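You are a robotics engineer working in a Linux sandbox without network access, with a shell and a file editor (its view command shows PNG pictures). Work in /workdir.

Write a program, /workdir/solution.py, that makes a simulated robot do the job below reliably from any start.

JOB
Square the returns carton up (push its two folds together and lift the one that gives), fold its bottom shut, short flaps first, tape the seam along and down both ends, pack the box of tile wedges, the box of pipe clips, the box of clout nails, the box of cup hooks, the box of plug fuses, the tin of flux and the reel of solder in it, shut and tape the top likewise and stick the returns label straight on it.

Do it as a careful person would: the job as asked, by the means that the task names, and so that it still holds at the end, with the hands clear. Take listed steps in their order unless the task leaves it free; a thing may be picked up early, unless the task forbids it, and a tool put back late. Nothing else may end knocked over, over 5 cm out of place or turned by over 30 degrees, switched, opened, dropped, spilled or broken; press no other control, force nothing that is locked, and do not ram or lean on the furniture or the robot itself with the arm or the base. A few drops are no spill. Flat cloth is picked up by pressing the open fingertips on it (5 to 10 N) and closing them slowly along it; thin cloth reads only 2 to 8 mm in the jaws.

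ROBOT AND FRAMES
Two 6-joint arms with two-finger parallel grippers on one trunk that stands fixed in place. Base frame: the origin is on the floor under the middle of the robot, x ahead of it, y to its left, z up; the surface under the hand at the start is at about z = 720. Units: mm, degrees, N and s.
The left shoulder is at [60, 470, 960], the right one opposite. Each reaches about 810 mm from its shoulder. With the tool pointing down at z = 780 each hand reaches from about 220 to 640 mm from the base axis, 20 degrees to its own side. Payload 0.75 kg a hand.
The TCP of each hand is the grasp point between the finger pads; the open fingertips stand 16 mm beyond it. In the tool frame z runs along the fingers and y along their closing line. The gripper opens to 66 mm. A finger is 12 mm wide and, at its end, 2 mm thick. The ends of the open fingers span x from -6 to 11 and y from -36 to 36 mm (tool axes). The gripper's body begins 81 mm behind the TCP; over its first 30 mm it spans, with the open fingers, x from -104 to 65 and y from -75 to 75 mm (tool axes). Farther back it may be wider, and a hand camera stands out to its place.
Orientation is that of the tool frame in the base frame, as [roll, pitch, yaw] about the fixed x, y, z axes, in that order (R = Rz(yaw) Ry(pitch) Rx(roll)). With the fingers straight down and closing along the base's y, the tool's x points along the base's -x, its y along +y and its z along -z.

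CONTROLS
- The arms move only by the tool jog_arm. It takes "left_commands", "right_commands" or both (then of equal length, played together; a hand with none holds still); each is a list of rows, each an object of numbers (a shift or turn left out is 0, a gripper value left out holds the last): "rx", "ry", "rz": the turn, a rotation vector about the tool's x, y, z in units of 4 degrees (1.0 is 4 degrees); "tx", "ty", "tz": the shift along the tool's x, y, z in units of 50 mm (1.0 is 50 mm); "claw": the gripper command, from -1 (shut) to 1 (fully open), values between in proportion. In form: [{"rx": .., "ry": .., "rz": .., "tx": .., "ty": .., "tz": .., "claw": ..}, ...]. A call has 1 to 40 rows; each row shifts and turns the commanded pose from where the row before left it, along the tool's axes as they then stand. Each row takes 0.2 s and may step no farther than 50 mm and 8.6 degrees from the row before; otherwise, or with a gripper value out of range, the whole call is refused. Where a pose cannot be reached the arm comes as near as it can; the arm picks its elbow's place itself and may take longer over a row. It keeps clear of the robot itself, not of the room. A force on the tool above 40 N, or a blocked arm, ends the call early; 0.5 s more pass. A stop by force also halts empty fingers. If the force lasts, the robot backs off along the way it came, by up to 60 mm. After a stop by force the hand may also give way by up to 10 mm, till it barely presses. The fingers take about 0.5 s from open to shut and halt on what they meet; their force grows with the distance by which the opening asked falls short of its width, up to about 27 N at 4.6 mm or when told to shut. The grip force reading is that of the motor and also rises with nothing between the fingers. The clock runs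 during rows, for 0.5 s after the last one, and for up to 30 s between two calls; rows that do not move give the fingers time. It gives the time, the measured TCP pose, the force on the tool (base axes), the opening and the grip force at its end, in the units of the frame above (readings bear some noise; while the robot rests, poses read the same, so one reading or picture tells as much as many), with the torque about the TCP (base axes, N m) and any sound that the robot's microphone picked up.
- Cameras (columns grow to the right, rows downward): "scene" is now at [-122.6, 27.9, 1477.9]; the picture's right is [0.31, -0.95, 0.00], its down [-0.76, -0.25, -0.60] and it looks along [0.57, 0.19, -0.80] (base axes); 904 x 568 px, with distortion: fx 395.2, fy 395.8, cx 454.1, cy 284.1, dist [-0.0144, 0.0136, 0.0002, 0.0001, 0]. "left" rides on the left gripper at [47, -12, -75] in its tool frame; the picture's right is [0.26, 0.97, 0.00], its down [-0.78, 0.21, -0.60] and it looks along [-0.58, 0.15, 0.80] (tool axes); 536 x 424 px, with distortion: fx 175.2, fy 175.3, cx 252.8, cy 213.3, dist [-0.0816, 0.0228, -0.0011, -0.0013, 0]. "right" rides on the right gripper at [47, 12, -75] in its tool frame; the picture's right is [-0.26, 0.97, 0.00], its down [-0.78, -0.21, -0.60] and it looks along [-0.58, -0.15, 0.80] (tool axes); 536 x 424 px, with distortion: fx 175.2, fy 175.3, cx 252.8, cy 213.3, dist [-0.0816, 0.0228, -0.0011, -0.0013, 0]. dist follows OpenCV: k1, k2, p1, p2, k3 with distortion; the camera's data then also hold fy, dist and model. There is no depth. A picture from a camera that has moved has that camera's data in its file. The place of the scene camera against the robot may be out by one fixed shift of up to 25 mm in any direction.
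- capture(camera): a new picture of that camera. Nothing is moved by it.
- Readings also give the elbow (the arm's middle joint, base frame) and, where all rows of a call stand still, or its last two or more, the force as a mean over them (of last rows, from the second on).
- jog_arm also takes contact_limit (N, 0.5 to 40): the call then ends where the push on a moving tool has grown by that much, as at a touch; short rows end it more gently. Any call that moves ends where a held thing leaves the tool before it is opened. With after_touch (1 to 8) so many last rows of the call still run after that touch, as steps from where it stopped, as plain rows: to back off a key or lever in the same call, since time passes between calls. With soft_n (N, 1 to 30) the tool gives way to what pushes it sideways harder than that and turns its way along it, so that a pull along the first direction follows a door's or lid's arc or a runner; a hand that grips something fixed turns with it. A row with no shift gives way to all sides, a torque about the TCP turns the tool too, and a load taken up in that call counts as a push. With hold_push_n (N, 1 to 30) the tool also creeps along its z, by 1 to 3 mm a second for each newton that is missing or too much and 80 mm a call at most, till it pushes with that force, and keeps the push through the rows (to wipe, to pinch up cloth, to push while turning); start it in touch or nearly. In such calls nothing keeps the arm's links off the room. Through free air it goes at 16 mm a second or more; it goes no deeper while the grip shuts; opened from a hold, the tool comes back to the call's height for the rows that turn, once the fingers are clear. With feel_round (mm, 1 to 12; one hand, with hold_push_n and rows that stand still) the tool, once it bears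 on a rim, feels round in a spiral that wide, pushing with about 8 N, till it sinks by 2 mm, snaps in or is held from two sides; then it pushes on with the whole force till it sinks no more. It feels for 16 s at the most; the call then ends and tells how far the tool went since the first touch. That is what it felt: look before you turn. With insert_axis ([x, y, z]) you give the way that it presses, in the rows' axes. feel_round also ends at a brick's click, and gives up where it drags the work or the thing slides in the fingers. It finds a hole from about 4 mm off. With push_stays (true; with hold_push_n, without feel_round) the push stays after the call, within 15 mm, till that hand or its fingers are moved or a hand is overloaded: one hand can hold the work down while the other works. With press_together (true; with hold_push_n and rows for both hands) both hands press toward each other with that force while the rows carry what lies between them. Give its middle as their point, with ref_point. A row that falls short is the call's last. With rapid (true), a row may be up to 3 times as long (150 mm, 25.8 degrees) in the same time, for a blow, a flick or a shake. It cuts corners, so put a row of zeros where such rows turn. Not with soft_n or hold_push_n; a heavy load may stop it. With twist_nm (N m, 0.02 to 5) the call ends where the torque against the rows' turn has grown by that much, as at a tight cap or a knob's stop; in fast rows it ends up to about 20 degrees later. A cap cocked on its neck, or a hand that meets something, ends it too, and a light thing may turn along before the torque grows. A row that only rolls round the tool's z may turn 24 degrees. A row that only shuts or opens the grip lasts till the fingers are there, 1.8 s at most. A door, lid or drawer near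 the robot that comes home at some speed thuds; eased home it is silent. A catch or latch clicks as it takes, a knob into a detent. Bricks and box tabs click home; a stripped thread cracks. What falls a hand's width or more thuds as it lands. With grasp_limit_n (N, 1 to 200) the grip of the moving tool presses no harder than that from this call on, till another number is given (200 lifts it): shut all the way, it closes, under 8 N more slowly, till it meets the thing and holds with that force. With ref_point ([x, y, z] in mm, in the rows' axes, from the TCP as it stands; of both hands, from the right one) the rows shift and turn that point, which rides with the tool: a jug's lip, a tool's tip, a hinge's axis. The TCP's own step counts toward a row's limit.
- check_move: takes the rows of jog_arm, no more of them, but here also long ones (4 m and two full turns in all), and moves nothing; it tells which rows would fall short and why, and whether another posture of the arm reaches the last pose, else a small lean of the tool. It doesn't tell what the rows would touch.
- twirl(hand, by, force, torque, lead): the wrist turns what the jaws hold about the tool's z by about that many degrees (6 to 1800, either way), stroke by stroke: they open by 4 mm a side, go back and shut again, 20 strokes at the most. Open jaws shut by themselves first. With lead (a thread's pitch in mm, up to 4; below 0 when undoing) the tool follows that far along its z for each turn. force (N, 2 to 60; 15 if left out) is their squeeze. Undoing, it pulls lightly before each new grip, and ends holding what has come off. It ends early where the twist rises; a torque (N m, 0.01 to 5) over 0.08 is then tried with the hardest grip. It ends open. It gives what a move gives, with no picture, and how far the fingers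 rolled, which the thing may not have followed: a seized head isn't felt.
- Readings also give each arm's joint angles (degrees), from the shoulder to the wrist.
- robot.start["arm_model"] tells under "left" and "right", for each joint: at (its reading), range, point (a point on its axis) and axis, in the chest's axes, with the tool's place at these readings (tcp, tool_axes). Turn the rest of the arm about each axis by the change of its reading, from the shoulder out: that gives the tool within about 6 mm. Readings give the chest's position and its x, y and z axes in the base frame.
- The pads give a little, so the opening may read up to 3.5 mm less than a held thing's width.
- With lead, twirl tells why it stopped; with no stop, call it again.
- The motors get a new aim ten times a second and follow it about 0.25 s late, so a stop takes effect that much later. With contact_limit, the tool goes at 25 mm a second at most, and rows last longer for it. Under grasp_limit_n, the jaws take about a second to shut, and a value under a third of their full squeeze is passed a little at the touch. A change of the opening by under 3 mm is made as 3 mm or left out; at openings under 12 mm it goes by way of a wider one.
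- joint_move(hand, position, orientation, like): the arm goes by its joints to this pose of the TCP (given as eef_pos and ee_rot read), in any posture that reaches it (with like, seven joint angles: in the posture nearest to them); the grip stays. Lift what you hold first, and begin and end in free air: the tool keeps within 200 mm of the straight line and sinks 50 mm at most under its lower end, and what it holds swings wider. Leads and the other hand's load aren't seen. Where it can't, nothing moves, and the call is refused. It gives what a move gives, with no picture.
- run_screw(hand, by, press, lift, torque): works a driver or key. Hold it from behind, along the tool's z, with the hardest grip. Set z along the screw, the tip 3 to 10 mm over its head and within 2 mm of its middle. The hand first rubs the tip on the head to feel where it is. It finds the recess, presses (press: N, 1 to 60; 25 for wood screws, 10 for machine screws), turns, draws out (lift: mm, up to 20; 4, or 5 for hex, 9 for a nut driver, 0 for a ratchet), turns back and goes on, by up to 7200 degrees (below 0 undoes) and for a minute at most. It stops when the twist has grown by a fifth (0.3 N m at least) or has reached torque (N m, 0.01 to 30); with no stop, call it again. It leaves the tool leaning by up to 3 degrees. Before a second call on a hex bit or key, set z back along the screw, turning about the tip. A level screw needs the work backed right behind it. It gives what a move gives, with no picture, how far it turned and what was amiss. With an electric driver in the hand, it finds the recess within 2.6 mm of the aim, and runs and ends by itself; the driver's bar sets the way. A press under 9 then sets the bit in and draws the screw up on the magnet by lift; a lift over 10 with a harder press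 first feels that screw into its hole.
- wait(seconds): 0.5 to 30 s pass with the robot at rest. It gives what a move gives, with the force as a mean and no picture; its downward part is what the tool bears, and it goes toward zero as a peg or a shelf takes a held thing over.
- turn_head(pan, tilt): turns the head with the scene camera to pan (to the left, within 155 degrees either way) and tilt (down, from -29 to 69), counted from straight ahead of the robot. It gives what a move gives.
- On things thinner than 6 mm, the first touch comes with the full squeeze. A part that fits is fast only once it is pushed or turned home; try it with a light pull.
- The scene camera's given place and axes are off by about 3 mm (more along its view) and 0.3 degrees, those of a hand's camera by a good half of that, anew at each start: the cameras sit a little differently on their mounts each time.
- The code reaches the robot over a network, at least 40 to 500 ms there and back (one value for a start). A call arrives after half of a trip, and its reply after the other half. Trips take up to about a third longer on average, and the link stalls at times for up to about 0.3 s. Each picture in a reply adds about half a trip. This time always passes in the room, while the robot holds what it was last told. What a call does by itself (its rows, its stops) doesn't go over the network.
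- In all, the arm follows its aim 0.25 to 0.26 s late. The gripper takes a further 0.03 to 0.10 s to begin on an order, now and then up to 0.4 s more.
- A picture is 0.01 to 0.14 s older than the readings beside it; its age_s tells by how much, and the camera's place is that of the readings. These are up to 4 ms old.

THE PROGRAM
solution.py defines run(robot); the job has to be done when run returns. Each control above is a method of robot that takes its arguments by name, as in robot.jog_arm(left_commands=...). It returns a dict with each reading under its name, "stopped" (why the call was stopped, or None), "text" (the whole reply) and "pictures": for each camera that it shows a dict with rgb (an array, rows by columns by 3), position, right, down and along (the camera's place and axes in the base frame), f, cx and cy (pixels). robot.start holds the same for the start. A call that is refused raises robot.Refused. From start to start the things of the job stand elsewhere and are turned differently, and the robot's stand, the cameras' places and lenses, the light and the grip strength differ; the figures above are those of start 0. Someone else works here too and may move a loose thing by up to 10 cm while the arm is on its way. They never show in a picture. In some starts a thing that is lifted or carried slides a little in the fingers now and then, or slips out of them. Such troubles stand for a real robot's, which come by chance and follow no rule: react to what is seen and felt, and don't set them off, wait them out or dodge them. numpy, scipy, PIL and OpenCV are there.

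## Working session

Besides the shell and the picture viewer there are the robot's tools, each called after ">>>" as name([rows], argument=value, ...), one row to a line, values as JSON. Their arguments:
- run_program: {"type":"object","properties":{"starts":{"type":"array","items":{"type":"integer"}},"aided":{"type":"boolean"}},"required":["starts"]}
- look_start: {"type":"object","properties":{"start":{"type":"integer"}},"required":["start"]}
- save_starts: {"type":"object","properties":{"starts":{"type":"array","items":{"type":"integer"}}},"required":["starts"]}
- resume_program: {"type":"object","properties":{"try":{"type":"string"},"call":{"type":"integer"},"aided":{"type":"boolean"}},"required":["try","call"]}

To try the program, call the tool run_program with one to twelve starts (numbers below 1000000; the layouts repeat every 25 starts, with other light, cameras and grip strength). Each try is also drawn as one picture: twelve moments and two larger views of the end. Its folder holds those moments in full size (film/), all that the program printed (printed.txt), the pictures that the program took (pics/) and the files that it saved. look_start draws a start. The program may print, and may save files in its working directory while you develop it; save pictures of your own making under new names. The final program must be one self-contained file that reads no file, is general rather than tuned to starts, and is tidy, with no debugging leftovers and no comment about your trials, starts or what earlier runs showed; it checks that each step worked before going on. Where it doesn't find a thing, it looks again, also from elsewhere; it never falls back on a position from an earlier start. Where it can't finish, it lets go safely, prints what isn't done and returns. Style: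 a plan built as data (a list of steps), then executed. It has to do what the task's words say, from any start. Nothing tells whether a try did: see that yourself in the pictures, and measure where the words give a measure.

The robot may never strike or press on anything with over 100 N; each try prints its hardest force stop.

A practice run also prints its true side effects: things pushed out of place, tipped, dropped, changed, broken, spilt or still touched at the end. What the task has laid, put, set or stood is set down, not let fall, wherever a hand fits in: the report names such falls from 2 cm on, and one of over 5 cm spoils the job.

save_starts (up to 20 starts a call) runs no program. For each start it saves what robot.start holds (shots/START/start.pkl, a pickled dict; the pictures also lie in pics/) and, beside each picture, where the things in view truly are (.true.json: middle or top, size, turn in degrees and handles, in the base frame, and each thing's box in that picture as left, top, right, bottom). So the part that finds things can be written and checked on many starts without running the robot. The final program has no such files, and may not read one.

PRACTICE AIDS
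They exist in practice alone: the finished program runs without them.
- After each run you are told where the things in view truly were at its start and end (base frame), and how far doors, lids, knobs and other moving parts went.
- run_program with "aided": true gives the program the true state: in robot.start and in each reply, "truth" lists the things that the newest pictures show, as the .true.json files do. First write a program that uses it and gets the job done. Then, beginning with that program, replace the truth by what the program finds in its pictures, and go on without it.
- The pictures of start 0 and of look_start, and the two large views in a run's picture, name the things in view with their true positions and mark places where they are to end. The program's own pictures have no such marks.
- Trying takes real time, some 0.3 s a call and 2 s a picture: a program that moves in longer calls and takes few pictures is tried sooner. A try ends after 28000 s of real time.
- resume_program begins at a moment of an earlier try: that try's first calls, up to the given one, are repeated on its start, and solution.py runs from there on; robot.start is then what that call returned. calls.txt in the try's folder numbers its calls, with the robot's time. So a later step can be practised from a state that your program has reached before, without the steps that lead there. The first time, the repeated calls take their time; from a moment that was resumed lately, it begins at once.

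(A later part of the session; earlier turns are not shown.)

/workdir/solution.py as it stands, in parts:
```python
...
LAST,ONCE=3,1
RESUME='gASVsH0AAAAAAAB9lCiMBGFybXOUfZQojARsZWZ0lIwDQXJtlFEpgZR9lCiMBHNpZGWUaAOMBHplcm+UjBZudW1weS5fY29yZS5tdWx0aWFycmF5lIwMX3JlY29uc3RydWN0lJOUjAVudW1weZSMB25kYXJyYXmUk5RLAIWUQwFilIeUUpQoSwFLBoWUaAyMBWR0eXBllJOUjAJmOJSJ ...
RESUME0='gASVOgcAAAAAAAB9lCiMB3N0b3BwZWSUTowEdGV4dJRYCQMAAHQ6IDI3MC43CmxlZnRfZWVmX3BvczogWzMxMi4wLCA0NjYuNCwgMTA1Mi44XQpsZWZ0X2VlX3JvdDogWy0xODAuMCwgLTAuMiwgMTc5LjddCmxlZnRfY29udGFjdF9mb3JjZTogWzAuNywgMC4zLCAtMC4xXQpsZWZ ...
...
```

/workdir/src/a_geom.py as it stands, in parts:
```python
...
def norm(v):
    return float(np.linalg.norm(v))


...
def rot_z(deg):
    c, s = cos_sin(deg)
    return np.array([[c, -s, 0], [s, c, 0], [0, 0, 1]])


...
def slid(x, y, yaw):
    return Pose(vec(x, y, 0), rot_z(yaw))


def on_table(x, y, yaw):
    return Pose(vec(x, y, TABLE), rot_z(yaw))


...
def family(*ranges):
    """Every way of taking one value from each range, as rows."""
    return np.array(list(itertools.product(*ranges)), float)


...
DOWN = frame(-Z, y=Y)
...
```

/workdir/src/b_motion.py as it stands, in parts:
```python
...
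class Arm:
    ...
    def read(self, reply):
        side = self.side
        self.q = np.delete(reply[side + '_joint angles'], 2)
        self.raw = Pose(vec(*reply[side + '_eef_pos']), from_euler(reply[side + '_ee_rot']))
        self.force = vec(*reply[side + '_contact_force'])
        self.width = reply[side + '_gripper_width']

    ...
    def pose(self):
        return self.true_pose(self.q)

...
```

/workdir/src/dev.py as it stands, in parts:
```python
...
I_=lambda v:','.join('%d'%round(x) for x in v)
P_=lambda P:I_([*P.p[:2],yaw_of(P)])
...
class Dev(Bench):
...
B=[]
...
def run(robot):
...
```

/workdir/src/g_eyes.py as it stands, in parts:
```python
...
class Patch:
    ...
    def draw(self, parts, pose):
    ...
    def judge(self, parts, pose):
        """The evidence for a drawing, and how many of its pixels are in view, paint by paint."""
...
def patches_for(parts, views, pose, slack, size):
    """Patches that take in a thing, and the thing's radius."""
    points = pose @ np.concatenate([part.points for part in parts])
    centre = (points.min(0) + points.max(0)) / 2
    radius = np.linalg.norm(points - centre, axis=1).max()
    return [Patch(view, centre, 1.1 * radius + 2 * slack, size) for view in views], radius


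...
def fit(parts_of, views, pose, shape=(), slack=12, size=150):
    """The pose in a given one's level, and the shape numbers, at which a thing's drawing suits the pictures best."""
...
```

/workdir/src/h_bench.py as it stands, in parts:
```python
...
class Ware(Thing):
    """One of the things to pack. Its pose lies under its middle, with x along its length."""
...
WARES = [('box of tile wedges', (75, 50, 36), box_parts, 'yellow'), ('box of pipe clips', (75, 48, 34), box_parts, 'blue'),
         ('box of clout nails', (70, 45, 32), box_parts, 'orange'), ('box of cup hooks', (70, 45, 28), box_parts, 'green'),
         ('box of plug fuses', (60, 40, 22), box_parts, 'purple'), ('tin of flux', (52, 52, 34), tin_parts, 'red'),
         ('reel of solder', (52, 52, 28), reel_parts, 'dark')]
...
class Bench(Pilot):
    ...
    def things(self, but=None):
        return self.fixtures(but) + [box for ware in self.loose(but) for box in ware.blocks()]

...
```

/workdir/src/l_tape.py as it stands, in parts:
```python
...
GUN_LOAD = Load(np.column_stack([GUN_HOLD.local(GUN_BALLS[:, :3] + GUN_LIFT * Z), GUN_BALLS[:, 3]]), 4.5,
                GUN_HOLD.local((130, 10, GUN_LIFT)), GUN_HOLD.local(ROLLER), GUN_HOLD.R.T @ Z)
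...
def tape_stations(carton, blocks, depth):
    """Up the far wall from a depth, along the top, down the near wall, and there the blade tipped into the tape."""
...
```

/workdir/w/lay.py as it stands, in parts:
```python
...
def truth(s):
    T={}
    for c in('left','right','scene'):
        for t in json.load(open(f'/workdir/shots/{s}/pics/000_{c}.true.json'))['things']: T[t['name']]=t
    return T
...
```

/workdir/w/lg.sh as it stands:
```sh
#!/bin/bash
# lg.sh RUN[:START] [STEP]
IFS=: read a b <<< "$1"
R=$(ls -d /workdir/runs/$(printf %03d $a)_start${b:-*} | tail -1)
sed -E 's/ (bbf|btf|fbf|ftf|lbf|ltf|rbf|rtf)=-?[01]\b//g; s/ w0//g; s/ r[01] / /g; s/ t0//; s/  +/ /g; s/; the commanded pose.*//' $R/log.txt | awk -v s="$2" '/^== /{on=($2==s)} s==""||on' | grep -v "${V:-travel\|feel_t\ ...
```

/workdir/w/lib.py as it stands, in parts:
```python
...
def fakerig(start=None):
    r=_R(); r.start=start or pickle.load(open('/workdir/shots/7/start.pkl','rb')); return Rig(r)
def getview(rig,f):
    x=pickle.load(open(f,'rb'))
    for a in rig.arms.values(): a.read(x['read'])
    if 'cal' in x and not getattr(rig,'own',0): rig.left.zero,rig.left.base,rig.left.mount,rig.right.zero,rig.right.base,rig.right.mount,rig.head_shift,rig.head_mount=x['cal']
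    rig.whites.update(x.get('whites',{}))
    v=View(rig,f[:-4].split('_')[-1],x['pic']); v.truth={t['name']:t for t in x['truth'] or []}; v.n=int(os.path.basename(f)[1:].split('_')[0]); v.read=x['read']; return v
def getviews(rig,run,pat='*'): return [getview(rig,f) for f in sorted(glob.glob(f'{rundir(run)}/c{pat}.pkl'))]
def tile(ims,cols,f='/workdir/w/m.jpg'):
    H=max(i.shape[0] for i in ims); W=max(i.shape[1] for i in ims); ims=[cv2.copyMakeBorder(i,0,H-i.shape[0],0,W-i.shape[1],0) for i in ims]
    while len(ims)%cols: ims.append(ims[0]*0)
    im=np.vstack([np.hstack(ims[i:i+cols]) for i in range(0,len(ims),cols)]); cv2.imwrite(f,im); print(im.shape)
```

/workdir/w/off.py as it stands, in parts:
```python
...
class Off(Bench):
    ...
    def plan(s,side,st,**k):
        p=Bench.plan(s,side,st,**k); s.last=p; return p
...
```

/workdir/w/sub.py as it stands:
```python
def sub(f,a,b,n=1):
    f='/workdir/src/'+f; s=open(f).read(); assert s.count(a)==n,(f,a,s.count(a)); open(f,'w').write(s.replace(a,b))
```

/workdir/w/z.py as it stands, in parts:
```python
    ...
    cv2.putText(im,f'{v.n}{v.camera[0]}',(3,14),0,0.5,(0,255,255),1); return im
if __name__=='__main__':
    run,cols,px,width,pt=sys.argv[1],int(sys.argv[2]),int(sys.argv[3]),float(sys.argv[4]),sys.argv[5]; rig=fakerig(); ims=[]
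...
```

View /workdir/w/m.jpg

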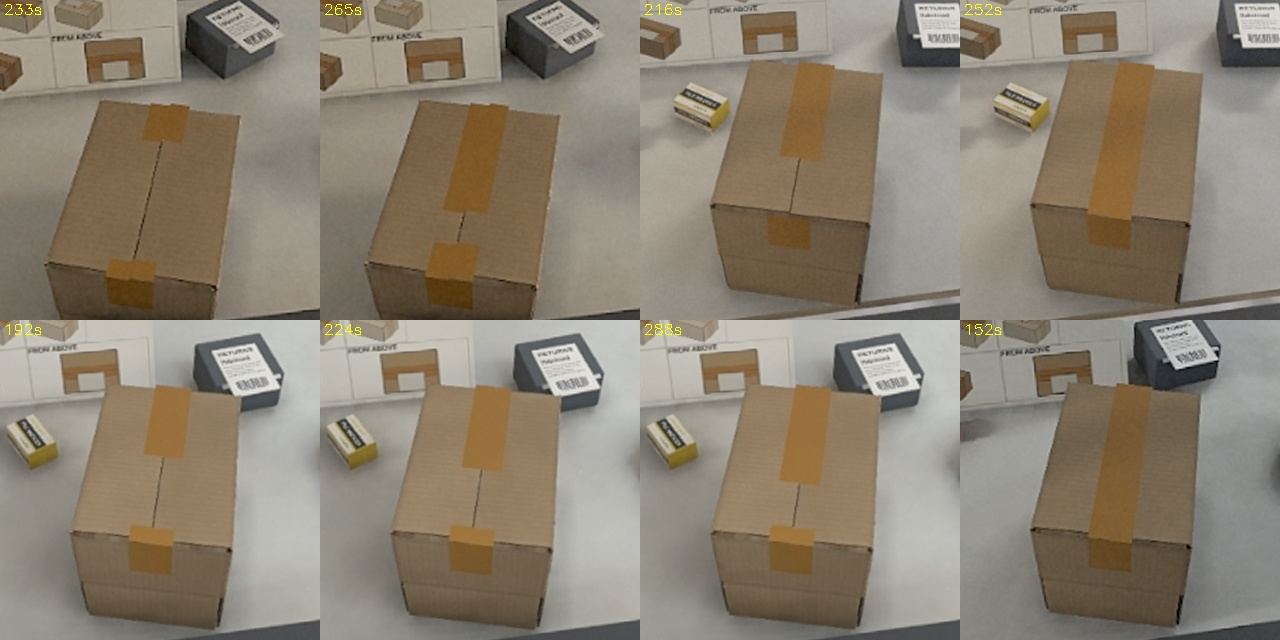

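```bash
cd /workdir; cat > w/st.py <<'Q'
# load(run,start,step) -> Dev bench at that state (offline)
exec(open('/workdir/w/lib.py').read())
import base64
LAST=ONCE=0; RESUME=RESUME0=b''
os.chdir('/workdir/w/dry'); exec(open('/workdir/src/dev.py').read())
def load(run,start,step):
    global RESUME,RESUME0
    n,a,b=pickle.load(open(f'/workdir/runs/{run:03d}_start{start}/state{step:02d}.pk','rb')); RESUME,RESUME0=base64.b64encode(a),base64.b64encode(b)
    d=Dev(None); B[:]=[d]; d.say=print; return d
Q
cat > w/t13.py <<'Q'
exec(open('/workdir/w/st.py').read())
for s,step in ((2,6),(5,6),(6,6),(9,6),(9,17)):
    b=load(81,s,step); c=b.carton
    st=tape_stations(c,b.things(b.gun),56 if step==6 else 43); run=b.plan('right',st,turn=11,beside=[None],load=GUN_LOAD)
    F=family(range(22,86,4),range(-8,9,4),range(-8,9,4))
    print(s,step,P_(c.pose),' '.join(f"{x}:{I_(F[p])}|{k.q[4]:.0f}" for x,p,k in zip(range(-114,115,12),run.picks[10:30],run.knots[10:30])))
Q
OMP_NUM_THREADS=1 python3 w/t13.py
```

```text
Traceback (most recent call last):
  File "/workdir/w/t13.py", line 3, in <module>
    b=load(81,s,step); c=b.carton
  File "<string>", line 9, in load
  File "<string>", line 18, in __init__
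AttributeError: 'NoneType' object has no attribute 'start'
```

```bash
cd /workdir; sed -i 's/d=Dev(None)/r=_R(); r.start=None; d=Dev(r)/' w/st.py; OMP_NUM_THREADS=1 python3 w/t13.py
```

```text
2 6 384,-91,163 -114:66,0,0|29 -102:58,0,4|20 -90:50,-4,4|5 -78:42,-4,0|-15 -66:34,0,0|-26 -54:34,0,0|-28 -42:34,0,0|-30 -30:34,0,0|-32 -18:34,0,0|-34 -6:34,0,0|-36 6:34,0,0|-38 18:34,0,0|-40 30:34,0,0|-42 42:34,0,0|-44 54:34,0,0|-45 66:34,0,0|-47 78:34,0,0|-49 90:34,0,0|-51 102:34,0,0|-53 114:34,0,0|-54
5 6 386,-93,164 -114:74,0,0|41 -102:66,0,0|30 -90:58,0,4|22 -78:50,-4,4|6 -66:42,-4,0|-14 -54:34,0,0|-25 -42:34,0,0|-27 -30:34,0,0|-29 -18:34,0,0|-31 -6:34,0,0|-33 6:34,0,0|-35 18:34,0,0|-37 30:34,0,0|-39 42:34,0,0|-41 54:34,0,0|-43 66:34,0,0|-45 78:34,0,0|-46 90:34,0,0|-48 102:34,0,0|-50 114:34,0,0|-52
6 6 380,-89,165 -114:66,0,0|34 -102:58,0,0|22 -90:50,0,4|13 -78:42,-4,0|-9 -66:34,0,0|-20 -54:34,0,0|-22 -42:34,0,0|-24 -30:34,0,0|-26 -18:34,0,0|-28 -6:34,0,0|-30 6:34,0,0|-32 18:34,0,0|-34 30:34,0,0|-36 42:34,0,0|-38 54:34,0,0|-40 66:34,0,0|-41 78:34,0,0|-43 90:34,0,0|-45 102:34,0,0|-47 114:34,0,0|-49
9 6 384,-88,165 -114:66,0,0|34 -102:58,0,0|22 -90:50,0,4|13 -78:42,-4,0|-9 -66:34,0,0|-20 -54:34,0,0|-22 -42:34,0,0|-24 -30:34,0,0|-26 -18:34,0,0|-28 -6:34,0,0|-30 6:34,0,0|-32 18:34,0,0|-34 30:34,0,0|-36 42:34,0,0|-38 54:34,0,0|-39 66:34,0,0|-41 78:34,0,0|-43 90:34,0,0|-45 102:34,0,0|-47 114:34,0,0|-48
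9 17 405,-52,153 -114:74,0,0|23 -102:66,0,4|15 -90:58,-4,0|-5 -78:50,0,0|-16 -66:50,0,0|-17 -54:50,0,0|-19 -42:50,0,0|-20 -30:50,0,0|-22 -18:50,0,0|-24 -6:50,0,0|-25 6:50,0,0|-27 18:50,0,0|-28 30:50,0,0|-30 42:50,0,0|-31 54:50,0,0|-33 66:50,0,0|-34 78:46,0,0|-40 90:42,0,0|-45 102:38,0,0|-49 114:34,0,0|-54
```

```bash
cd /workdir; for s in 6 8; do echo "--- $s"; grep -n -B7 -A4 'nowhere' runs/081_start$s/log.txt | grep -v '\[[0-9]*[lr]\]' | cut -c1-150 | head -14;  done; echo --- 5; grep -A22 '^== 8' runs/081_start5/log.txt | grep -v '\[[0-9]*[lr]\]' | cut -c1-150; echo --- 2;  w/lg.sh 81:2 9 | cut -c1-150 | head -24
```

```text
--- 6
139-116 travel R 425,-221,789 e -1,-1,2 r0 F -4,-2,1 w66
141-118 travel R 318,-469,1053 e -2,2,1 r0 F 2,0,2 w66
142-119 travel R 262,-334,861 e -1,1,1 r0 F 0,1,1 w66
144-121 travel R 320,-472,1051 e 0,-2,-1 r0 F 1,1,-2 w66
145-   find box of cup hooks 7 False 
146:!! stand it bottom up: the box of cup hooks is nowhere to be seen
147-   [122s] C 362,-16,722 y-86 t0 lbf=-0 ltf=-0 lw=93 rbf=0 rtf=-0 rw=93
148-   carton 367,-14,5 -> 368,-13,5 93 q0.92
149-123 travel R 183,-19,941 e 0,2,1 r1 F 0,-4,1 w66
150-124 stand R 244,-13,899 e -1,2,2 r0 F 0,0,2 w66
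--- 8
245-213 travel R 451,-208,828 e -3,0,1 r0 F -3,-2,1 w66
247-215 travel R 318,-476,1052 e -1,-2,0 r0 F 2,0,1 w66
248-216 travel R 260,-336,860 e -3,-1,0 r0 F 0,0,2 w66
250-218 travel R 320,-475,1053 e 1,-1,0 r0 F 0,0,-2 w66
251-   find box of cup hooks 7 False 
252:!! stand it bottom up: the box of cup hooks is nowhere to be seen
253-   [219s] C 365,19,722 y-88 t0 lbf=1 ltf=-0 lw=93 rbf=-0
254-   carton 368,20,3 -> 368,21,3 93 q0.87
255-   find box of tile wedges 1 False 
256-   [220s] C 365,19,722 y-88 t0 lbf=1 ltf=-0 lw=93 rbf=-0
--- 5
== 8 pack the box of tile wedges n=263 t=869 cpu=68
   [264s] C 385,63,772 y-22 t90 btf=-0
   carton 356,-19,159 -> 357,-18,159  q0.76
265 travel L 614,49,811 e 3,2,-3 r0 F -5,4,2 w66
266 grip L 615,48,812 e 3,1,-2 r0 F -3,3,1 w0
267 drag L 519,139,813 e -1,0,-1 r0 F 2,-3,-3 w0
268 travel L 314,472,1048 e 0,-2,-5 r1 F 3,0,0 w0
   [269s] C 385,63,772 y-22 t90 btf=-0
   carton 357,-18,159 -> 356,-18,159  q0.76
270 travel L 521,132,842 e -1,0,1 r1 F -6,4,0 w0
271 grip L 521,132,842 e 0,0,1 r0 F 0,0,0 w66
   hand sees box of tile wedges q-0.12 525,136,51 -> 513,145,13 
!! pack the box of tile wedges: the box of tile wedges is not where it was
273 travel L 317,475,1052 e 3,2,-1 r0 F 3,0,0 w66
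   [274s] C 385,63,772 y-22 t90 btf=-0
   carton 356,-18,159 -> 356,-18,159  q0.76
   find box of tile wedges 1 690,99,95 q0.14 err 75,56,44
!! pack the box of tile wedges: no hand can bring the box of tile wedges into the carton
   [275s] C 385,63,772 y-22 t90 btf=-0
   carton 356,-18,159 -> 356,-18,159  q0.77
!! pack the box of tile wedges: no hand can bring the box of tile wedges into the carton
   [276s] C 385,63,772 y-22 t90 btf=-0
--- 2
== 9 pack the box of pipe clips n=288 t=902 cpu=76
 [289s] C 369,65,772 y-20 t90
 carton 337,-21,160 -> 337,-21,160 q0.83
 hand sees box of pipe clips q0.40 307,268,151 -> 308,268,152 err 0,-2,0
!! pack the box of pipe clips: the left hand cannot reach [300. 272. 792.]
 [294s] C 369,65,772 y-20 t90
 carton 337,-21,160 -> 337,-21,160 q0.83
 hand sees box of pipe clips q0.25 308,268,152 -> 309,268,151 err 1,-2,-1
297 convey L 307,267,749 e -2,0,-1 F 0,0,3 w64
 TROUBLE stopped in row 5 (left hand): the held thing left the tool
299 convey L 304,267,791 e 0,0,0 F 0,1,-2
!! pack the box of pipe clips: stopped in row 5 (left hand): the held thing left the tool
 [303s] C 369,65,772 y-20 t90
 carton 337,-21,160 -> 337,-21,160 q0.83
 find box of pipe clips 1 False 
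 [304s] C 369,65,772 y-20 t90
 find box of pipe clips 7 305,267,152 q0.32 err 1,-2,0
 hand sees box of pipe clips q0.29 305,267,152 -> 304,267,152 err 0,-2,0
327 convey L 304,267,749 e 0,0,-1 F 0,-1,2 w66
329 convey L 303,266,839 e -1,0,-1 F 1,1,-3 w47
331 convey L 400,223,750 e 0,0,0 F -1,0,5 w47
333 convey L 398,225,838 e -2,1,-2 F 0,0,-3 w56
 [335s] C 369,65,772 y-20 t90
 carton 337,-21,160 -> 337,-21,160 q0.83
```

```bash
cd /workdir; cat src/g_eyes.py; sed -n 1,60p src/f_looks.py
```

```text
# ---------------------------------------------------------------- finding things

TABLE_GRID = grid(vec(300, -420, TABLE), np.arange(0, 750, 8)[:, None] * Y, np.arange(0, 380, 8)[:, None] * X)


def table_colour(views):
    colours = np.concatenate([sample(view.rgb, view.project(TABLE_GRID)).reshape(-1, 3) for view in views]).astype(float)
    grey = colours[colours.max(1) < 1.4 * colours.min(1)]
    return np.median(grey[grey[:, 1] > 0.55 * np.percentile(grey[:, 1], 90)], 0)


def unhidden(view):
    """Which pixels of a picture show neither the arms nor the robot's slab."""
    height, width = view.rgb.shape[:2]
    ground = view.on_level(np.mgrid[2:width:4, 2:height:4].T, SLAB.pose.p[2] + SLAB.half[2])
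    free = (ground[..., 0] > SLAB.pose.p[0] + SLAB.half[0] + 4) | (view.pose.p[0] > 175)
    free = cv2.resize(free.astype(np.uint8), (width, height), interpolation=cv2.INTER_NEAREST)
    for side, (centres, radii) in view.arms.items():
        local = view.pose.local(centres)
        sizes = view.matrix[0, 0] * (radii + 4) * np.linalg.norm(local, axis=1) / np.maximum(local[:, 2], 1) ** 2
        some = slice(2 * len(FINGER) if side == view.camera else None)
        for pixel, size in zip(view.project(centres)[some], sizes[some]):
            if pixel[0] > -999 and size < 200:
                cv2.circle(free, pixel.round().astype(int).tolist(), round(size), 0, -1)
    if view.camera in SIDES:
        free[int(0.8 * height):] = 0
    return free


class Samples:
    """The colours that a picture shows at some points."""

    def __init__(self, view, points):
        if view.free is None:
            view.free = unhidden(view)
        pixels = view.project(points)
        self.seen = sample(view.free, pixels, cv2.INTER_NEAREST).astype(np.float32)
        red, green, blue = np.moveaxis(np.log((sample(view.rgb, pixels) + np.float32(4)) / np.float32(view.white + 4)), -1, 0)
        self.red, self.blue, self.light = red - green, blue - green, (red + green + blue) / 3

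    def likeness(self, name):
        paint = PAINTS[name]
        strength = (self.red * paint.red + self.blue * paint.blue) / (paint.red ** 2 + paint.blue ** 2 + 1e-9)
        strength = np.clip(strength, paint.weakest, paint.strongest)
        spread = 0.07 + 0.15 * np.hypot(self.red, self.blue) + 0.04 * np.maximum(-self.light, 0)
        off = np.hypot(self.red - strength * paint.red, self.blue - strength * paint.blue) / spread
        shade = (self.light - np.clip(self.light, paint.darkest, paint.lightest)) / 0.2
        return np.exp(-off ** 2 - shade ** 2)

    def evidence(self, name):
        """From 1 where the paint shows to -1 where something else does; 0 where nothing can be told."""
        if name is None:
            return 0 * self.seen
        if name in PAINTS:
            return self.seen * (2 * self.likeness(name) - 1)
        shade = (-0.2 - self.light) / 0.45 * (-1 if name == 'pale' else 1)
        if name == 'dark':
            shade = np.minimum(shade, 3.5 - 10 * np.hypot(self.red, self.blue))
        return self.seen * np.clip(shade, -1, 1)


class Patch:
    """A picture redrawn as seen straight toward a spot, to hold drawings of a thing against."""

    def __init__(self, view, centre, radius, size):
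        self.pose = Pose(view.pose.p, frame(centre - view.pose.p, x=view.pose.R[:, 0] + 0.01))
        span = min(radius / norm(centre - view.pose.p), 1.4)
        ticks = np.linspace(-span, span, size)[:, None] * 100
        self.samples = Samples(view, grid(self.pose @ (100 * Z), ticks * self.pose.R[:, 0], ticks * self.pose.R[:, 1]))
        self.size, self.scale = size, (size - 1) / 2 / span
        self.names, self.maps = [None], self.samples.evidence(None).reshape(1, -1)

    def draw(self, parts, pose):
        canvas, eye = np.zeros((self.size, self.size), np.uint8), pose.local(self.pose.p)
        local = (self.pose.inverse() @ pose) @ np.concatenate([part.points for part in parts])
        pixels = (16 * (self.scale * local[:, :2] / np.maximum(local[:, 2:], 10) + (self.size - 1) / 2)).astype(np.int32)
        for paint, points, facing in parts:
            outline, pixels = pixels[:len(points)], pixels[len(points):]
            if paint not in self.names:
                self.names.append(paint)
                self.maps = np.vstack([self.maps, self.samples.evidence(paint).ravel()])
            if facing is None or (eye - points[0]) @ facing > 0:
                cv2.fillConvexPoly(canvas, cv2.convexHull(outline), self.names.index(paint), shift=4)
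        return canvas.ravel()

    def judge(self, parts, pose):
        """The evidence for a drawing, and how many of its pixels are in view, paint by paint."""
        canvas = self.draw(parts, pose)
        inside = np.flatnonzero(canvas)
        paints = canvas[inside]
        return np.array([np.bincount(paints, weights, len(self.names))[1:]
                         for weights in (self.maps[paints, inside], self.samples.seen.ravel()[inside], None)])


Fit = namedtuple('Fit', 'pose shape quality seen weight')


def patches_for(parts, views, pose, slack, size):
    """Patches that take in a thing, and the thing's radius."""
    points = pose @ np.concatenate([part.points for part in parts])
    centre = (points.min(0) + points.max(0)) / 2
    radius = np.linalg.norm(points - centre, axis=1).max()
    return [Patch(view, centre, 1.1 * radius + 2 * slack, size) for view in views], radius


def verdict(patches, parts, pose, shape=()):
    """How well a drawing's worst paint suits some patches; a paint that hardly shows counts for little."""
    evidence, seen, total = np.array([patch.judge(parts, pose) for patch in patches]).swapaxes(0, 1)
    doubt = 0.04 * seen.sum() + 1
    quality = (evidence.sum(0) + doubt / 2) / (seen.sum(0) + doubt)
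    return Fit(pose, tuple(shape), quality.min(), (seen.sum(1) / (total.sum(1) + 1)).max(),
               evidence.sum(1) @ [patch.scale ** -2 for patch in patches])


def fit(parts_of, views, pose, shape=(), slack=12, size=150):
    """The pose in a given one's level, and the shape numbers, at which a thing's drawing suits the pictures best."""
    patches, radius = patches_for(parts_of(*shape), views, pose, slack, size)

    def misfit(x):
        return -sum(patch.judge(parts_of(*x[3:]), pose @ slid(*x[:3]))[0].sum() for patch in patches)

    x = vec(0, 0, 0, *shape)
    for step in (slack, slack / 3):
        simplex = x + step * np.vstack([0 * x, np.diag([1, 1, 60 / radius] + [0.5] * len(shape))])
        x = optimize.minimize(misfit, x, method='Nelder-Mead', options={'initial_simplex': simplex, 'xatol': 0.25, 'fatol': 1e9}).x
    return verdict(patches, parts_of(*x[3:]), pose @ slid(*x[:3]), x[3:])


def top_view(parts):
    """Spots of a thing as seen from above, and of the table round it: paint, x, y and height."""
    tops = [(part, cv2.convexHull(part.points[:, :2].astype(np.float32))) for part in parts
            if part.facing is None or part.facing[2] > 0]
    points = np.concatenate([part.points for part in parts])[:, :2]
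    low, high = points.min(0), points.max(0)
    pitch = math.sqrt(np.prod(high - low) / 70)
    spots = []
    for x, y in itertools.product(*(np.linspace(a - 1.5 * pitch, b + 1.5 * pitch, round((b - a) / pitch) + 4)
                                    for a, b in zip(low, high))):
        depths = [cv2.pointPolygonTest(hull, (x, y), True) for _, hull in tops]
        over = [part for (part, _), depth in zip(tops, depths) if depth >= 0]
        if over and over[-1].paint:
            spots.append((over[-1].paint, x, y, over[-1].points[:, 2].max()))
        elif not over and -2 * pitch < max(depths) < -0.9 * pitch:
            spots.append(('table', x, y, 0))
    return spots


def search(parts, views, low, high, yaws, count):
    """The poses between two corners of the table at which a thing's top fits the pictures best."""
    spots, cell = top_view(parts), 4
    border = math.ceil(max(math.hypot(x, y) for _, x, y, _ in spots) / cell)
    rows, columns = (math.ceil((b - a) / cell) for a, b in zip(low, high))
    plane = grid(vec(*low, TABLE), cell * np.arange(-border, columns + border)[:, None] * Y,
                 cell * np.arange(-border, rows + border)[:, None] * X)
    maps = {}
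    for height in {spot[3] for spot in spots}:
        samples = [Samples(view, plane + height * Z) for view in views]
        for paint in {spot[0] for spot in spots if spot[3] == height}:
            mean = sum(s.evidence(paint) for s in samples) / (0.5 + sum(s.seen for s in samples))
            maps[paint, height] = cv2.blur(mean, (2, 2)) * (0.25 if paint == 'table' else 1)
    scores = np.zeros((len(yaws), rows, columns), np.float32)
    for score, yaw in zip(scores, yaws):
        for paint, x, y, height in spots:
            i, j = border + np.round(rot_z(yaw)[:2, :2] @ (x, y) / cell).astype(int)
            score += maps[paint, height][i:i + rows, j:j + columns]
    best = scores.max(0)
    peaks = sorted(np.argwhere(best == ndimage.maximum_filter(best, 9)).tolist(), key=lambda at: -best[at[0], at[1]])
    return [on_table(low[0] + cell * i, low[1] + cell * j, yaws[scores[:, i, j].argmax()]) for i, j in peaks[:count]]


def best_views(views, point, count):
    """The pictures that show a point most closely."""
    def detail(view):
        around = point + family((-25, 25), (-25, 25), (0,))
        steep = -unit(point - view.pose.p)[2]
        return Samples(view, around).seen.mean() ** 2 * steep * view.matrix[0, 0] / norm(point - view.pose.p)

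    return sorted(views, key=detail)[-count:]


# ---------------------------------------------------------------- what things look like

# A paint is a hue (log red and log blue over green), and ranges of its strength and of its log brightness,
# all against the colour of the table.
Paint = namedtuple('Paint', 'red blue weakest strongest darkest lightest')
PAINTS = {
    'table': Paint(0, 0, 0, 0, -0.55, 0.15),
    'card': Paint(0.2, -0.29, 0.7, 2.6, -2.4, 0.1), 'tape': Paint(0.4, -0.62, 0.3, 1.3, -1.8, 0.3),
    'yellow': Paint(0.18, -1, 0.5, 1.4, -1.6, 0), 'blue': Paint(-0.54, 0.52, 0.45, 1.6, -1.9, 0),
    'orange': Paint(0.62, -0.55, 0.6, 1.5, -1.7, 0), 'green': Paint(-0.6, -0.2, 0.4, 1.6, -1.9, 0),
    'purple': Paint(0.23, 0.55, 0.45, 1.5, -2, 0), 'red': Paint(1, -0.03, 0.3, 1.4, -1.8, 0.2)}
Part = namedtuple('Part', 'paint points facing', defaults=(None,))


def drum(x, y, radius, zs):
    return np.array([[x + radius * c, y + radius * s, z] for c, s in map(cos_sin, range(0, 360, 20)) for z in zs])


def corners(box):
    return box.pose @ (family((-1, 1), (-1, 1), (-1, 1)) * box.half)


def plate(length, width, z):
    return family((-length / 2, length / 2), (-width / 2, width / 2), (z,))


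def box_parts(size, paint):
    """A small box: coloured ends, printed sides and a white top with a dark band along it."""
    length, width, top = size
    ends = (-length / 2, length / 2)
    return [Part(paint, family(ends, (-width / 2, width / 2), (0, top))),
            *(Part('dim', family(ends, (s * width / 2,), (0, top)), s * Y) for s in (1, -1)),
            Part(None, plate(length, width, top), Z), Part('pale', plate(length - 4, width - 4, top), Z),
            Part(None, plate(length, 0.52 * width, top), Z), Part('dim', plate(length, 0.4 * width, top), Z)]


def tin_parts(size, paint):
    radius, top = size[0] / 2, size[2]
    return [Part(paint, drum(0, 0, radius, (0, top - 6))), Part(None, drum(0, 0, radius, (top - 6, top))),
            Part(paint, plate(33, 17, top), Z)]


def reel_parts(size, paint):
    radius, top = size[0] / 2, size[2]
    return [Part(paint, drum(0, 0, radius, (0, 2))), Part(None, drum(0, 0, radius - 3, (2, top - 2))),
            Part(paint, drum(0, 0, radius, (top - 2, top))), Part(None, plate(40, 16, top))]


def amid_table(parts):
    """A thing's parts with a strip of bare table round them."""
    outline = cv2.convexHull(np.concatenate([part.points for part in parts])[:, :2].astype(np.float32))[:, 0]
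    feet = np.pad(outline, ((0, 0), (0, 1)))[:, None]
    return [Part(paint, (feet + drum(0, 0, reach, (0,))[::2]).reshape(-1, 3)) for paint, reach in (('table', 22), (None, 9))] + parts


# The gun lies on its side; its axes start on the table under the handle, with x toward the nose.
GUN_LIFT = 29.0
GUN_PARTS = [Part('red', family((-58, 68), (-11, 11), (14, 44))), Part('dim', drum(235, -34, 11, (4, 54))),
```

```bash
cd /workdir; grep -A14 '^== 4' runs/081_start6/log.txt | cut -c1-130 | head -12; python3 - <<'Q'
import cv2,glob,pickle,numpy as np
exec(open('/workdir/w/lib.py').read())
def im(d,n,crop):
    f=glob.glob(f'runs/{d}/c{n:03d}_*.pkl')[0]; x=pickle.load(open(f,'rb')); i=x['pic']['rgb'][:,:,::-1]
    if 'scene' in f: i=i[crop]
    i=cv2.resize(i,(420,int(420*i.shape[0]/i.shape[1]))); cv2.putText(i,f[5:-4],(3,14),0,0.5,(0,255,255),1); return i
c=np.s_[60:460,160:700]
fs=sorted(glob.glob('runs/081_start6/c1[0-2]*'))[:9]; print([f[-14:] for f in fs])
fs=sorted(glob.glob('runs/081_start5/c27*'))[:9]; print([f[-14:] for f in fs])
tile([im('081_start6',101,c),im('081_start5',269,c),im('081_start5',272,c),im('081_start2',303,c),im('081_start2',335,c),im('081_start8',219,c)],3)
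Q
```

```text
== 4 stand it bottom up n=100 t=279 cpu=54
   [101s] C 362,-16,722 y-86 t0 lbf=-0 ltf=-0 lw=93 rbf=0 rtf=-0 rw=93
   carton 366,-14,5 -> 367,-14,5 93 q0.92
   find box of cup hooks 1 False 
   [102s] C 362,-16,722 y-86 t0 lbf=-0 ltf=-0 lw=93 rbf=0 rtf=-0 rw=93
103 travel L 242,333,863 e -3,2,1 r0 F 1,-1,1 w0
104 grip L 242,333,862 e -4,1,0 r0 F 1,0,1 w66
   [105l]
106 travel L 312,466,1056 e -1,1,2 r0 F 2,0,-2 w66
107 travel L 229,202,839 e -1,-1,1 r0 F 1,0,2 w66
   [108l]
109 travel L 312,463,1054 e -1,-1,0 r0 F 1,1,-1 w66
['c100_scene.pkl', 'c101_scene.pkl', 'c102_scene.pkl', '/c105_left.pkl', '/c108_left.pkl', '/c111_left.pkl', '/c114_left.pkl', 'c117_right.pkl', 'c120_right.pkl']
['/c272_left.pkl', 'c274_scene.pkl', 'c275_scene.pkl', 'c276_scene.pkl', 'c277_scene.pkl']
(664, 1260, 3)
```

View /workdir/w/m.jpg

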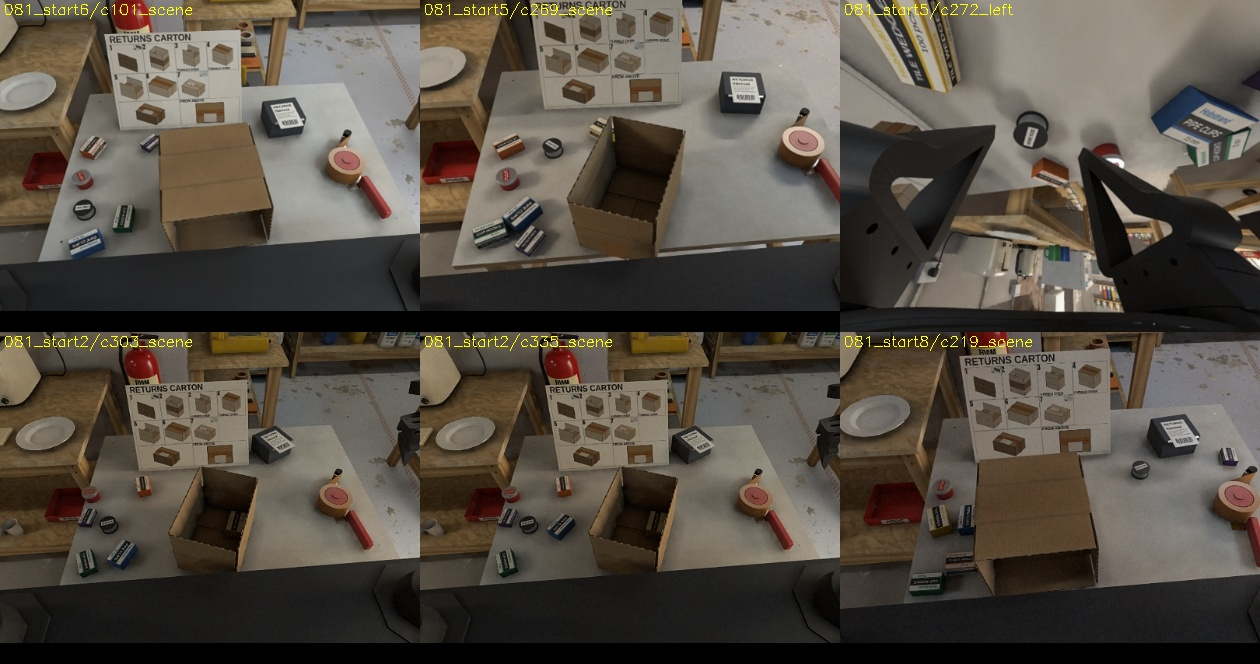

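```bash
cd /workdir; cat > w/t14.py <<'Q'
exec(open('/workdir/w/lib.py').read())
rig=fakerig(); W=[Ware(*r) for r in WARES]
def tp(t): return on_table(*t['centre'][:2],t['yaw'])
def ev(v,w,parts,pose,size):
    (p,),_=patches_for(parts,[v],pose,0,size); e,s,t=p.judge(parts,pose)
    return ' '.join(f'{n}={a/(b+1e-9):.2f}({b:.0f})' for n,a,b in zip(p.names[1:],e,s))
for d,n,k in (('081_start6',101,3),('081_start6',80,3),('081_start8',219,3),('081_start8',219,0),('081_start2',303,1),('081_start2',335,1),('081_start5',272,0),('081_start5',274,0)):
    v=getviews(rig,'/workdir/runs/'+d,'%03d_*'%n)[0]; w=W[k]; t=v.truth.get(w.name)
    if not t: print(d,n,'no truth'); continue
    f=fit(lambda:w.parts,[v],tp(t),slack=6,size=110)
    print(d,n,w.name[7:],t['centre'],'tilt',t['tilt'],'fit',(f.pose.p-tp(t).p).round(),'q%.2f'%f.quality,'|',ev(v,w,w.setting,f.pose,70),v.white)
Q
OMP_NUM_THREADS=1 python3 w/t14.py; python3 w/z.py 81 6 200 150 328,235,735 6:80 6:101 6:105 6:108; cp w/m.jpg w/m1.jpg; python3 w/z.py 81 6 200 150 400,226,735 2:335;cp w/m.jpg w/m2.jpg;  python3 w/z.py 81 6 200 150 266,287,735 8:219; python3 -c "
import cv2,numpy as np
cv2.imwrite('w/m.jpg',np.hstack([cv2.imread('w/m1.jpg')[:,:800],cv2.imread('w/m2.jpg')[:,:200],cv2.imread('w/m.jpg')[:,:200]]))"
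```

```text
081_start6 101 cup hooks [328.0, 235.0, 734.0] tilt 0 fit [6. 1. 0.] q0.00 | table=0.25(669) green=0.84(125) dim=0.94(421) pale=-0.10(241) [150. 149. 142.]
081_start6 80 cup hooks [328.0, 235.0, 734.0] tilt 0 fit [6. 2. 0.] q0.55 | table=0.90(671) green=0.87(126) dim=0.78(417) pale=0.52(229) [150. 149. 142.]
081_start8 219 cup hooks [266.0, 287.0, 734.0] tilt 0 fit [3. 8. 0.] q-0.21 | table=-0.36(596) green=-0.13(88) dim=0.94(482) pale=-0.34(234) [117. 110. 104.]
081_start8 219 tile wedges [443.0, 284.0, 738.0] tilt 0 fit [3. 1. 0.] q0.05 | table=0.22(567) yellow=-0.05(229) dim=0.88(344) pale=0.04(235) [117. 110. 104.]
081_start2 303 pipe clips [304.0, 269.0, 737.0] tilt 0 fit [-0. -1.  0.] q0.25 | table=-0.02(543) blue=0.75(84) dim=0.91(557) pale=0.16(232) [117. 109.  96.]
081_start2 335 pipe clips [400.0, 226.0, 737.0] tilt 0 fit [ 0. -3.  0.] q0.06 | table=0.61(506) blue=0.85(90) dim=0.93(583) pale=-0.06(256) [117. 109.  96.]
081_start5 272 tile wedges [615.0, 43.0, 738.0] tilt 0 fit [9. 6. 0.] q0.50 | table=0.44(260) yellow=0.00(0) dim=0.57(473) pale=0.48(177) [157. 153. 147.]
081_start5 274 tile wedges [615.0, 43.0, 738.0] tilt 0 fit [9. 6. 0.] q0.00 | table=-0.44(435) yellow=-0.22(114) dim=0.62(613) pale=-0.09(216) [145. 139. 128.]
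(200, 1200, 3)
(200, 1200, 3)
(200, 1200, 3)
```

View /workdir/w/m.jpg

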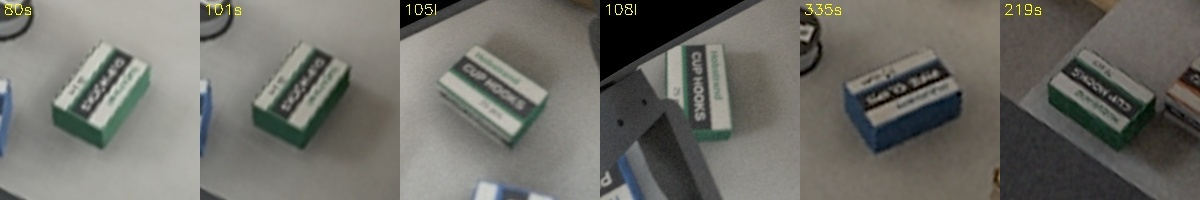

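```bash
cd /workdir
cat > w/t15.py <<'Q'
# perception benchmark on logged pictures
exec(open('/workdir/w/lib.py').read())
import multiprocessing as mp
W=[Ware(*r) for r in WARES]
def tp(t): return on_table(*t['centre'][:2],t['yaw'])
def job(d):
    rig=fakerig(); out=[]; rs=np.random.default_rng(0); fs=sorted(glob.glob(d+'/c*.pkl'))[26:]
    for f in fs[::int(sys.argv[1])]:
        v=getview(rig,f)
        for w in W:
            t=v.truth.get(w.name)
            if not t or abs(t['centre'][2]-720-w.size[2]/2)>3: continue
            P=tp(t); dist=norm(P.p-v.pose.p)
            if v.camera!='scene' and dist>330: continue
            a=fit(lambda:w.parts,[v],P,slack=6,size=110)
            ang=rs.uniform(0,360); Q=P@slid(*(rot_z(ang)[:2,0]*rs.uniform(45,100)),rs.uniform(-20,20))
            b=fit(lambda:w.parts,[v],Q,slack=6,size=110)
            out.append((d[-7:],v.n,v.camera[0],W.index(w),a.quality,a.seen,norm(a.pose.p-P.p),b.quality,b.seen,norm(b.pose.p-P.p)))
    return out
if __name__=='__main__':
    R=sum(mp.Pool(2).map(job,sorted(glob.glob('/workdir/runs/081_*'))),[]); pickle.dump(R,open('/workdir/w/t15.pk','wb'))
    for cam in('s','lr'):
        for k in range(7):
            p=np.array([r[4] for r in R if r[2] in cam and r[3]==k and r[5]>0.6]); n=np.array([r[7] for r in R if r[2] in cam and r[3]==k and r[8]>0.6 and r[9]>25])
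            if len(p)>2 and len(n)>2: print(cam,k,len(p),'pos',np.percentile(p,(0,3,10,50)),'neg',np.percentile(n,(50,90,97,100)))
    print([(r[0][-2:],r[1],r[2],r[3],round(r[4],2)) for r in R if r[4]<0.2 and r[5]>0.6][:40])
Q
export OMP_NUM_THREADS=1 OPENBLAS_NUM_THREADS=1; time python3 w/t15.py 2
```

```text
s 0 69 pos [-0.63 -0.49 -0.01  0.55] neg [-0.21  0.14  0.25  0.37]
s 1 76 pos [-0.56 -0.48  0.13  0.47] neg [-0.19  0.17  0.25  0.35]
s 2 76 pos [-0.52 -0.5   0.27  0.43] neg [-0.18  0.09  0.17  0.5 ]
s 3 78 pos [-0.21 -0.2   0.2   0.45] neg [-0.3   0.16  0.3   0.5 ]
s 4 79 pos [0.08 0.24 0.27 0.5 ] neg [-0.39 -0.05  0.1   0.21]
s 5 80 pos [-0.3   0.56  0.63  0.78] neg [-0.92  0.61  0.66  0.68]
s 6 80 pos [0.08 0.9  0.91 0.95] neg [0.32 0.64 0.81 0.94]
lr 1 6 pos [0.21 0.22 0.23 0.45] neg [-0.05  0.24  0.42  0.5 ]
lr 2 9 pos [-0.55 -0.54 -0.52  0.56] neg [0.04 0.15 0.17 0.18]
lr 3 10 pos [-0.21 -0.2  -0.18  0.23] neg [-0.19  0.15  0.18  0.19]
lr 4 5 pos [0.13 0.13 0.15 0.21] neg [-0.46 -0.38 -0.36 -0.35]
lr 6 6 pos [0.93 0.94 0.95 0.98] neg [0.37 0.56 0.64 0.68]
[('t1', 167, 's', 5, np.float64(-0.3)), ('t2', 120, 's', 1, np.float64(0.19)), ('t2', 266, 's', 3, np.float64(0.19)), ('t2', 335, 's', 1, np.float64(0.06)), ('t2', 345, 'l', 4, np.float64(0.13)), ('t2', 356, 's', 1, np.float64(0.05)), ('t2', 365, 'l', 4, np.float64(0.18)), ('t2', 376, 's', 1, np.float64(0.06)), ('t2', 379, 'l', 3, np.float64(0.18)), ('t5', 70, 's', 2, np.float64(0.19)), ('t5', 145, 's', 0, np.float64(-0.63)), ('t5', 145, 's', 1, np.float64(0.06)), ('t5', 145, 's', 3, np.float64(0.19)), ('t5', 145, 's', 4, np.float64(0.08)), ('t5', 145, 's', 6, np.float64(0.08)), ('t5', 156, 's', 0, np.float64(-0.31)), ('t5', 263, 's', 0, np.float64(-0.05)), ('t5', 269, 's', 0, np.float64(-0.07)), ('t5', 274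, 's', 0, np.float64(0.0)), ('t5', 276, 's', 0, np.float64(-0.04)), ('t6', 101, 's', 0, np.float64(-0.5)), ('t6', 101, 's', 3, np.float64(0.0)), ('t6', 105, 'l', 3, np.float64(-0.16)), ('t6', 122, 's', 0, np.float64(-0.5)), ('t6', 122, 's', 3, np.float64(-0.0)), ('t8', 178, 's', 0, np.float64(0.04)), ('t8', 178, 's', 1, np.float64(-0.38)), ('t8', 178, 's', 2, np.float64(-0.51)), ('t8', 178, 's', 3, np.float64(-0.19)), ('t8', 180, 's', 0, np.float64(0.1)), ('t8', 180, 's', 1, np.float64(-0.51)), ('t8', 180, 's', 2, np.float64(-0.5)), ('t8', 180, 's', 3, np.float64(-0.2)), ('t8', 186, 'l', 2, np.float64(-0.47)), ('t8', 202, 'l', 2, np.float64(-0.51)), ('t8', 202, 'l', 3, np.float64(-0.18)), ('t8', 219, 's', 0, np.float64(0.05)), ('t8', 219, 's', 1, np.float64(-0.56)), ('t8', 219, 's', 2, np.float64(-0.52)), ('t8', 219, 's', 3, np.float64(-0.21))]
real	0m20.467s
user	0m34.197s
sys	0m0.427s
```

```bash
cd /workdir; python3 - <<'Q'
exec(open('/workdir/w/sub.py').read())
sub('g_eyes.py','''    def likeness(self, name):''','''    def unshade(self, size):
        """Takes the colours of a grid of points against the bare table within so many points, so that shade counts for little."""
        few = max(1, size // 12)
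        plain = (self.seen > 0) & (np.hypot(self.red, self.blue) < 0.25)
        light = np.where(plain, self.light, -1.1)[::few, ::few]
        if size < len(self.light):
            light = cv2.resize(ndimage.percentile_filter(light, 80, size // few), self.light.shape[::-1])
        else:
            light = np.percentile(self.light[plain], 70) if plain.mean() > 0.05 else 0
        self.light -= np.clip(light, -1.1, 0.3)

    def likeness(self, name):''')
sub('g_eyes.py','''        self.size, self.scale = size''','''        self.samples.unshade(size)
        self.size, self.scale = size''')
Q
cat > w/t16.py <<'Q'
exec(open('/workdir/w/lib.py').read())
import collections
W=[Ware(*r) for r in WARES]
def tp(t): return on_table(*t['centre'][:2],t['yaw'])
S=collections.defaultdict(list)
for d in sorted(glob.glob('/workdir/runs/081_*')):
    rig=fakerig()
    for f in sorted(glob.glob(d+'/c*.pkl'))[26::3]:
        v=getview(rig,f)
        for w in W:
            t=v.truth.get(w.name)
            if not t or abs(t['centre'][2]-720-w.size[2]/2)>3 or v.camera!='scene': continue
            a=fit(lambda:w.parts,[v],tp(t),slack=6,size=110)
            if a.quality<0: continue
            (p,),_=patches_for(w.setting,[v],a.pose,6,110); c=p.draw(w.setting,a.pose)
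            for i,n in enumerate(p.names):
                m=(c==i)&(p.samples.seen.ravel()>0)
                if n and m.sum()>20: S[n].append([np.percentile(x.ravel()[m],q) for x,q in((p.samples.light,20),(p.samples.light,50),(p.samples.light,80),(p.samples.red,50),(p.samples.blue,50))])
for n,r in S.items(): print(n,len(r),*[np.percentile(np.array(r)[:,k],(3,50,97)) for k in range(5)])
Q
export OMP_NUM_THREADS=1 OPENBLAS_NUM_THREADS=1; python3 w/t16.py; python3 w/t15.py 2 | cut -c1-900 | sed 's/np.float64//g'
```

```text
table 347 [-1.62 -0.39 -0.17] [-0.47 -0.2  -0.08] [-0.2  -0.08 -0.01] [-0.03  0.01  0.06] [-0.06 -0.01  0.03]
yellow 40 [-1.84 -0.84 -0.42] [-1.65 -0.74 -0.36] [-1.24 -0.65 -0.28] [0.15 0.18 0.28] [-1.35 -1.1  -0.5 ]
dim 241 [-1.54 -1.21 -0.84] [-1.24 -0.77 -0.44] [-0.62 -0.42 -0.11] [-0.27  0.02  0.47] [-0.36 -0.04  0.32]
pale 241 [-0.13 -0.01  0.12] [0.04 0.14 0.24] [0.12 0.22 0.33] [-0.05  0.01  0.08] [-0.11 -0.02  0.05]
blue 41 [-1.77 -1.01 -0.63] [-1.55 -0.9  -0.56] [-1.24 -0.77 -0.47] [-0.44 -0.37 -0.2 ] [0.3  0.39 0.46]
orange 48 [-1.32 -0.94 -0.24] [-1.21 -0.88 -0.2 ] [-1.07 -0.76 -0.17] [0.33 0.61 0.69] [-0.74 -0.51 -0.18]
green 51 [-2.19 -1.33 -0.51] [-1.77 -1.25 -0.46] [-1.39 -1.   -0.42] [-0.73 -0.55 -0.36] [-0.36 -0.19 -0.07]
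purple 52 [-1.69 -1.3  -0.75] [-1.58 -1.21 -0.67] [-1.22 -0.91 -0.54] [0.14 0.24 0.31] [0.25 0.49 0.54]
red 53 [-1.53 -1.2  -0.97] [-0.98 -0.77 -0.62] [-0.52 -0.46 -0.35] [0.53 0.6  0.68] [-0.07 -0.03 -0.  ]
dark 53 [-1.59 -1.42 -0.9 ] [-1.45 -1.3  -0.77] [-1.12 -0.96 -0.64] [-0.03  0.01  0.04] [-0.06 -0.    0.04]
s 0 69 pos [-0.68 -0.04  0.11  0.55] neg [-0.08  0.13  0.25  0.37]
s 1 76 pos [0.2  0.21 0.41 0.58] neg [-0.05  0.25  0.35  0.47]
s 2 76 pos [-0.25 -0.19  0.23  0.44] neg [-0.16  0.13  0.38  0.5 ]
s 3 78 pos [0.07 0.13 0.32 0.56] neg [-0.14  0.13  0.41  0.5 ]
s 4 79 pos [0.35 0.39 0.48 0.61] neg [-0.28  0.11  0.16  0.5 ]
s 5 80 pos [-0.32  0.59  0.63  0.77] neg [-0.93  0.62  0.66  0.68]
s 6 80 pos [0.05 0.88 0.89 0.94] neg [0.3  0.63 0.69 0.91]
lr 1 6 pos [0.35 0.37 0.4  0.53] neg [-0.    0.47  0.49  0.5 ]
lr 3 10 pos [-0.23 -0.06  0.35  0.5 ] neg [-0.08  0.21  0.23  0.24]
lr 4 5 pos [0.55 0.55 0.55 0.56] neg [-0.15 -0.09 -0.08 -0.08]
lr 6 6 pos [0.93 0.93 0.94 0.95] neg [0.06 0.37 0.41 0.43]
[('t1', 167, 's', 5, (-0.32)), ('t5', 85, 's', 2, (0.19)), ('t5', 145, 's', 0, (-0.63)), ('t5', 145, 's', 6, (0.05)), ('t5', 156, 's', 0, (-0.68)), ('t5', 263, 's', 0, (-0.04)), ('t5', 269, 's', 0, (0.09)), ('t5', 274, 's', 0, (0.05)), ('t5', 276, 's', 0, (0.12)), ('t6', 101, 's', 0, (-0.01)), ('t6', 105, 'l', 3, (-0.23)), ('t6', 122, 's', 0, (0.01)), ('t8', 178, 's', 2, (-0.25)), ('t8', 178, 's', 3, (0.13)), ('t8', 180, 's', 2, (-0.2)), ('t8', 180, 's', 3, (0.09)), ('t8', 219, 's', 1, (0.2)), ('t8', 219, 's', 2, (-0.23)), ('t8', 219, 's', 3, (0.07)), ('t8', 239, 's', 2, (-0.17)), ('t8', 239, 's', 3, (0.14))]
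```

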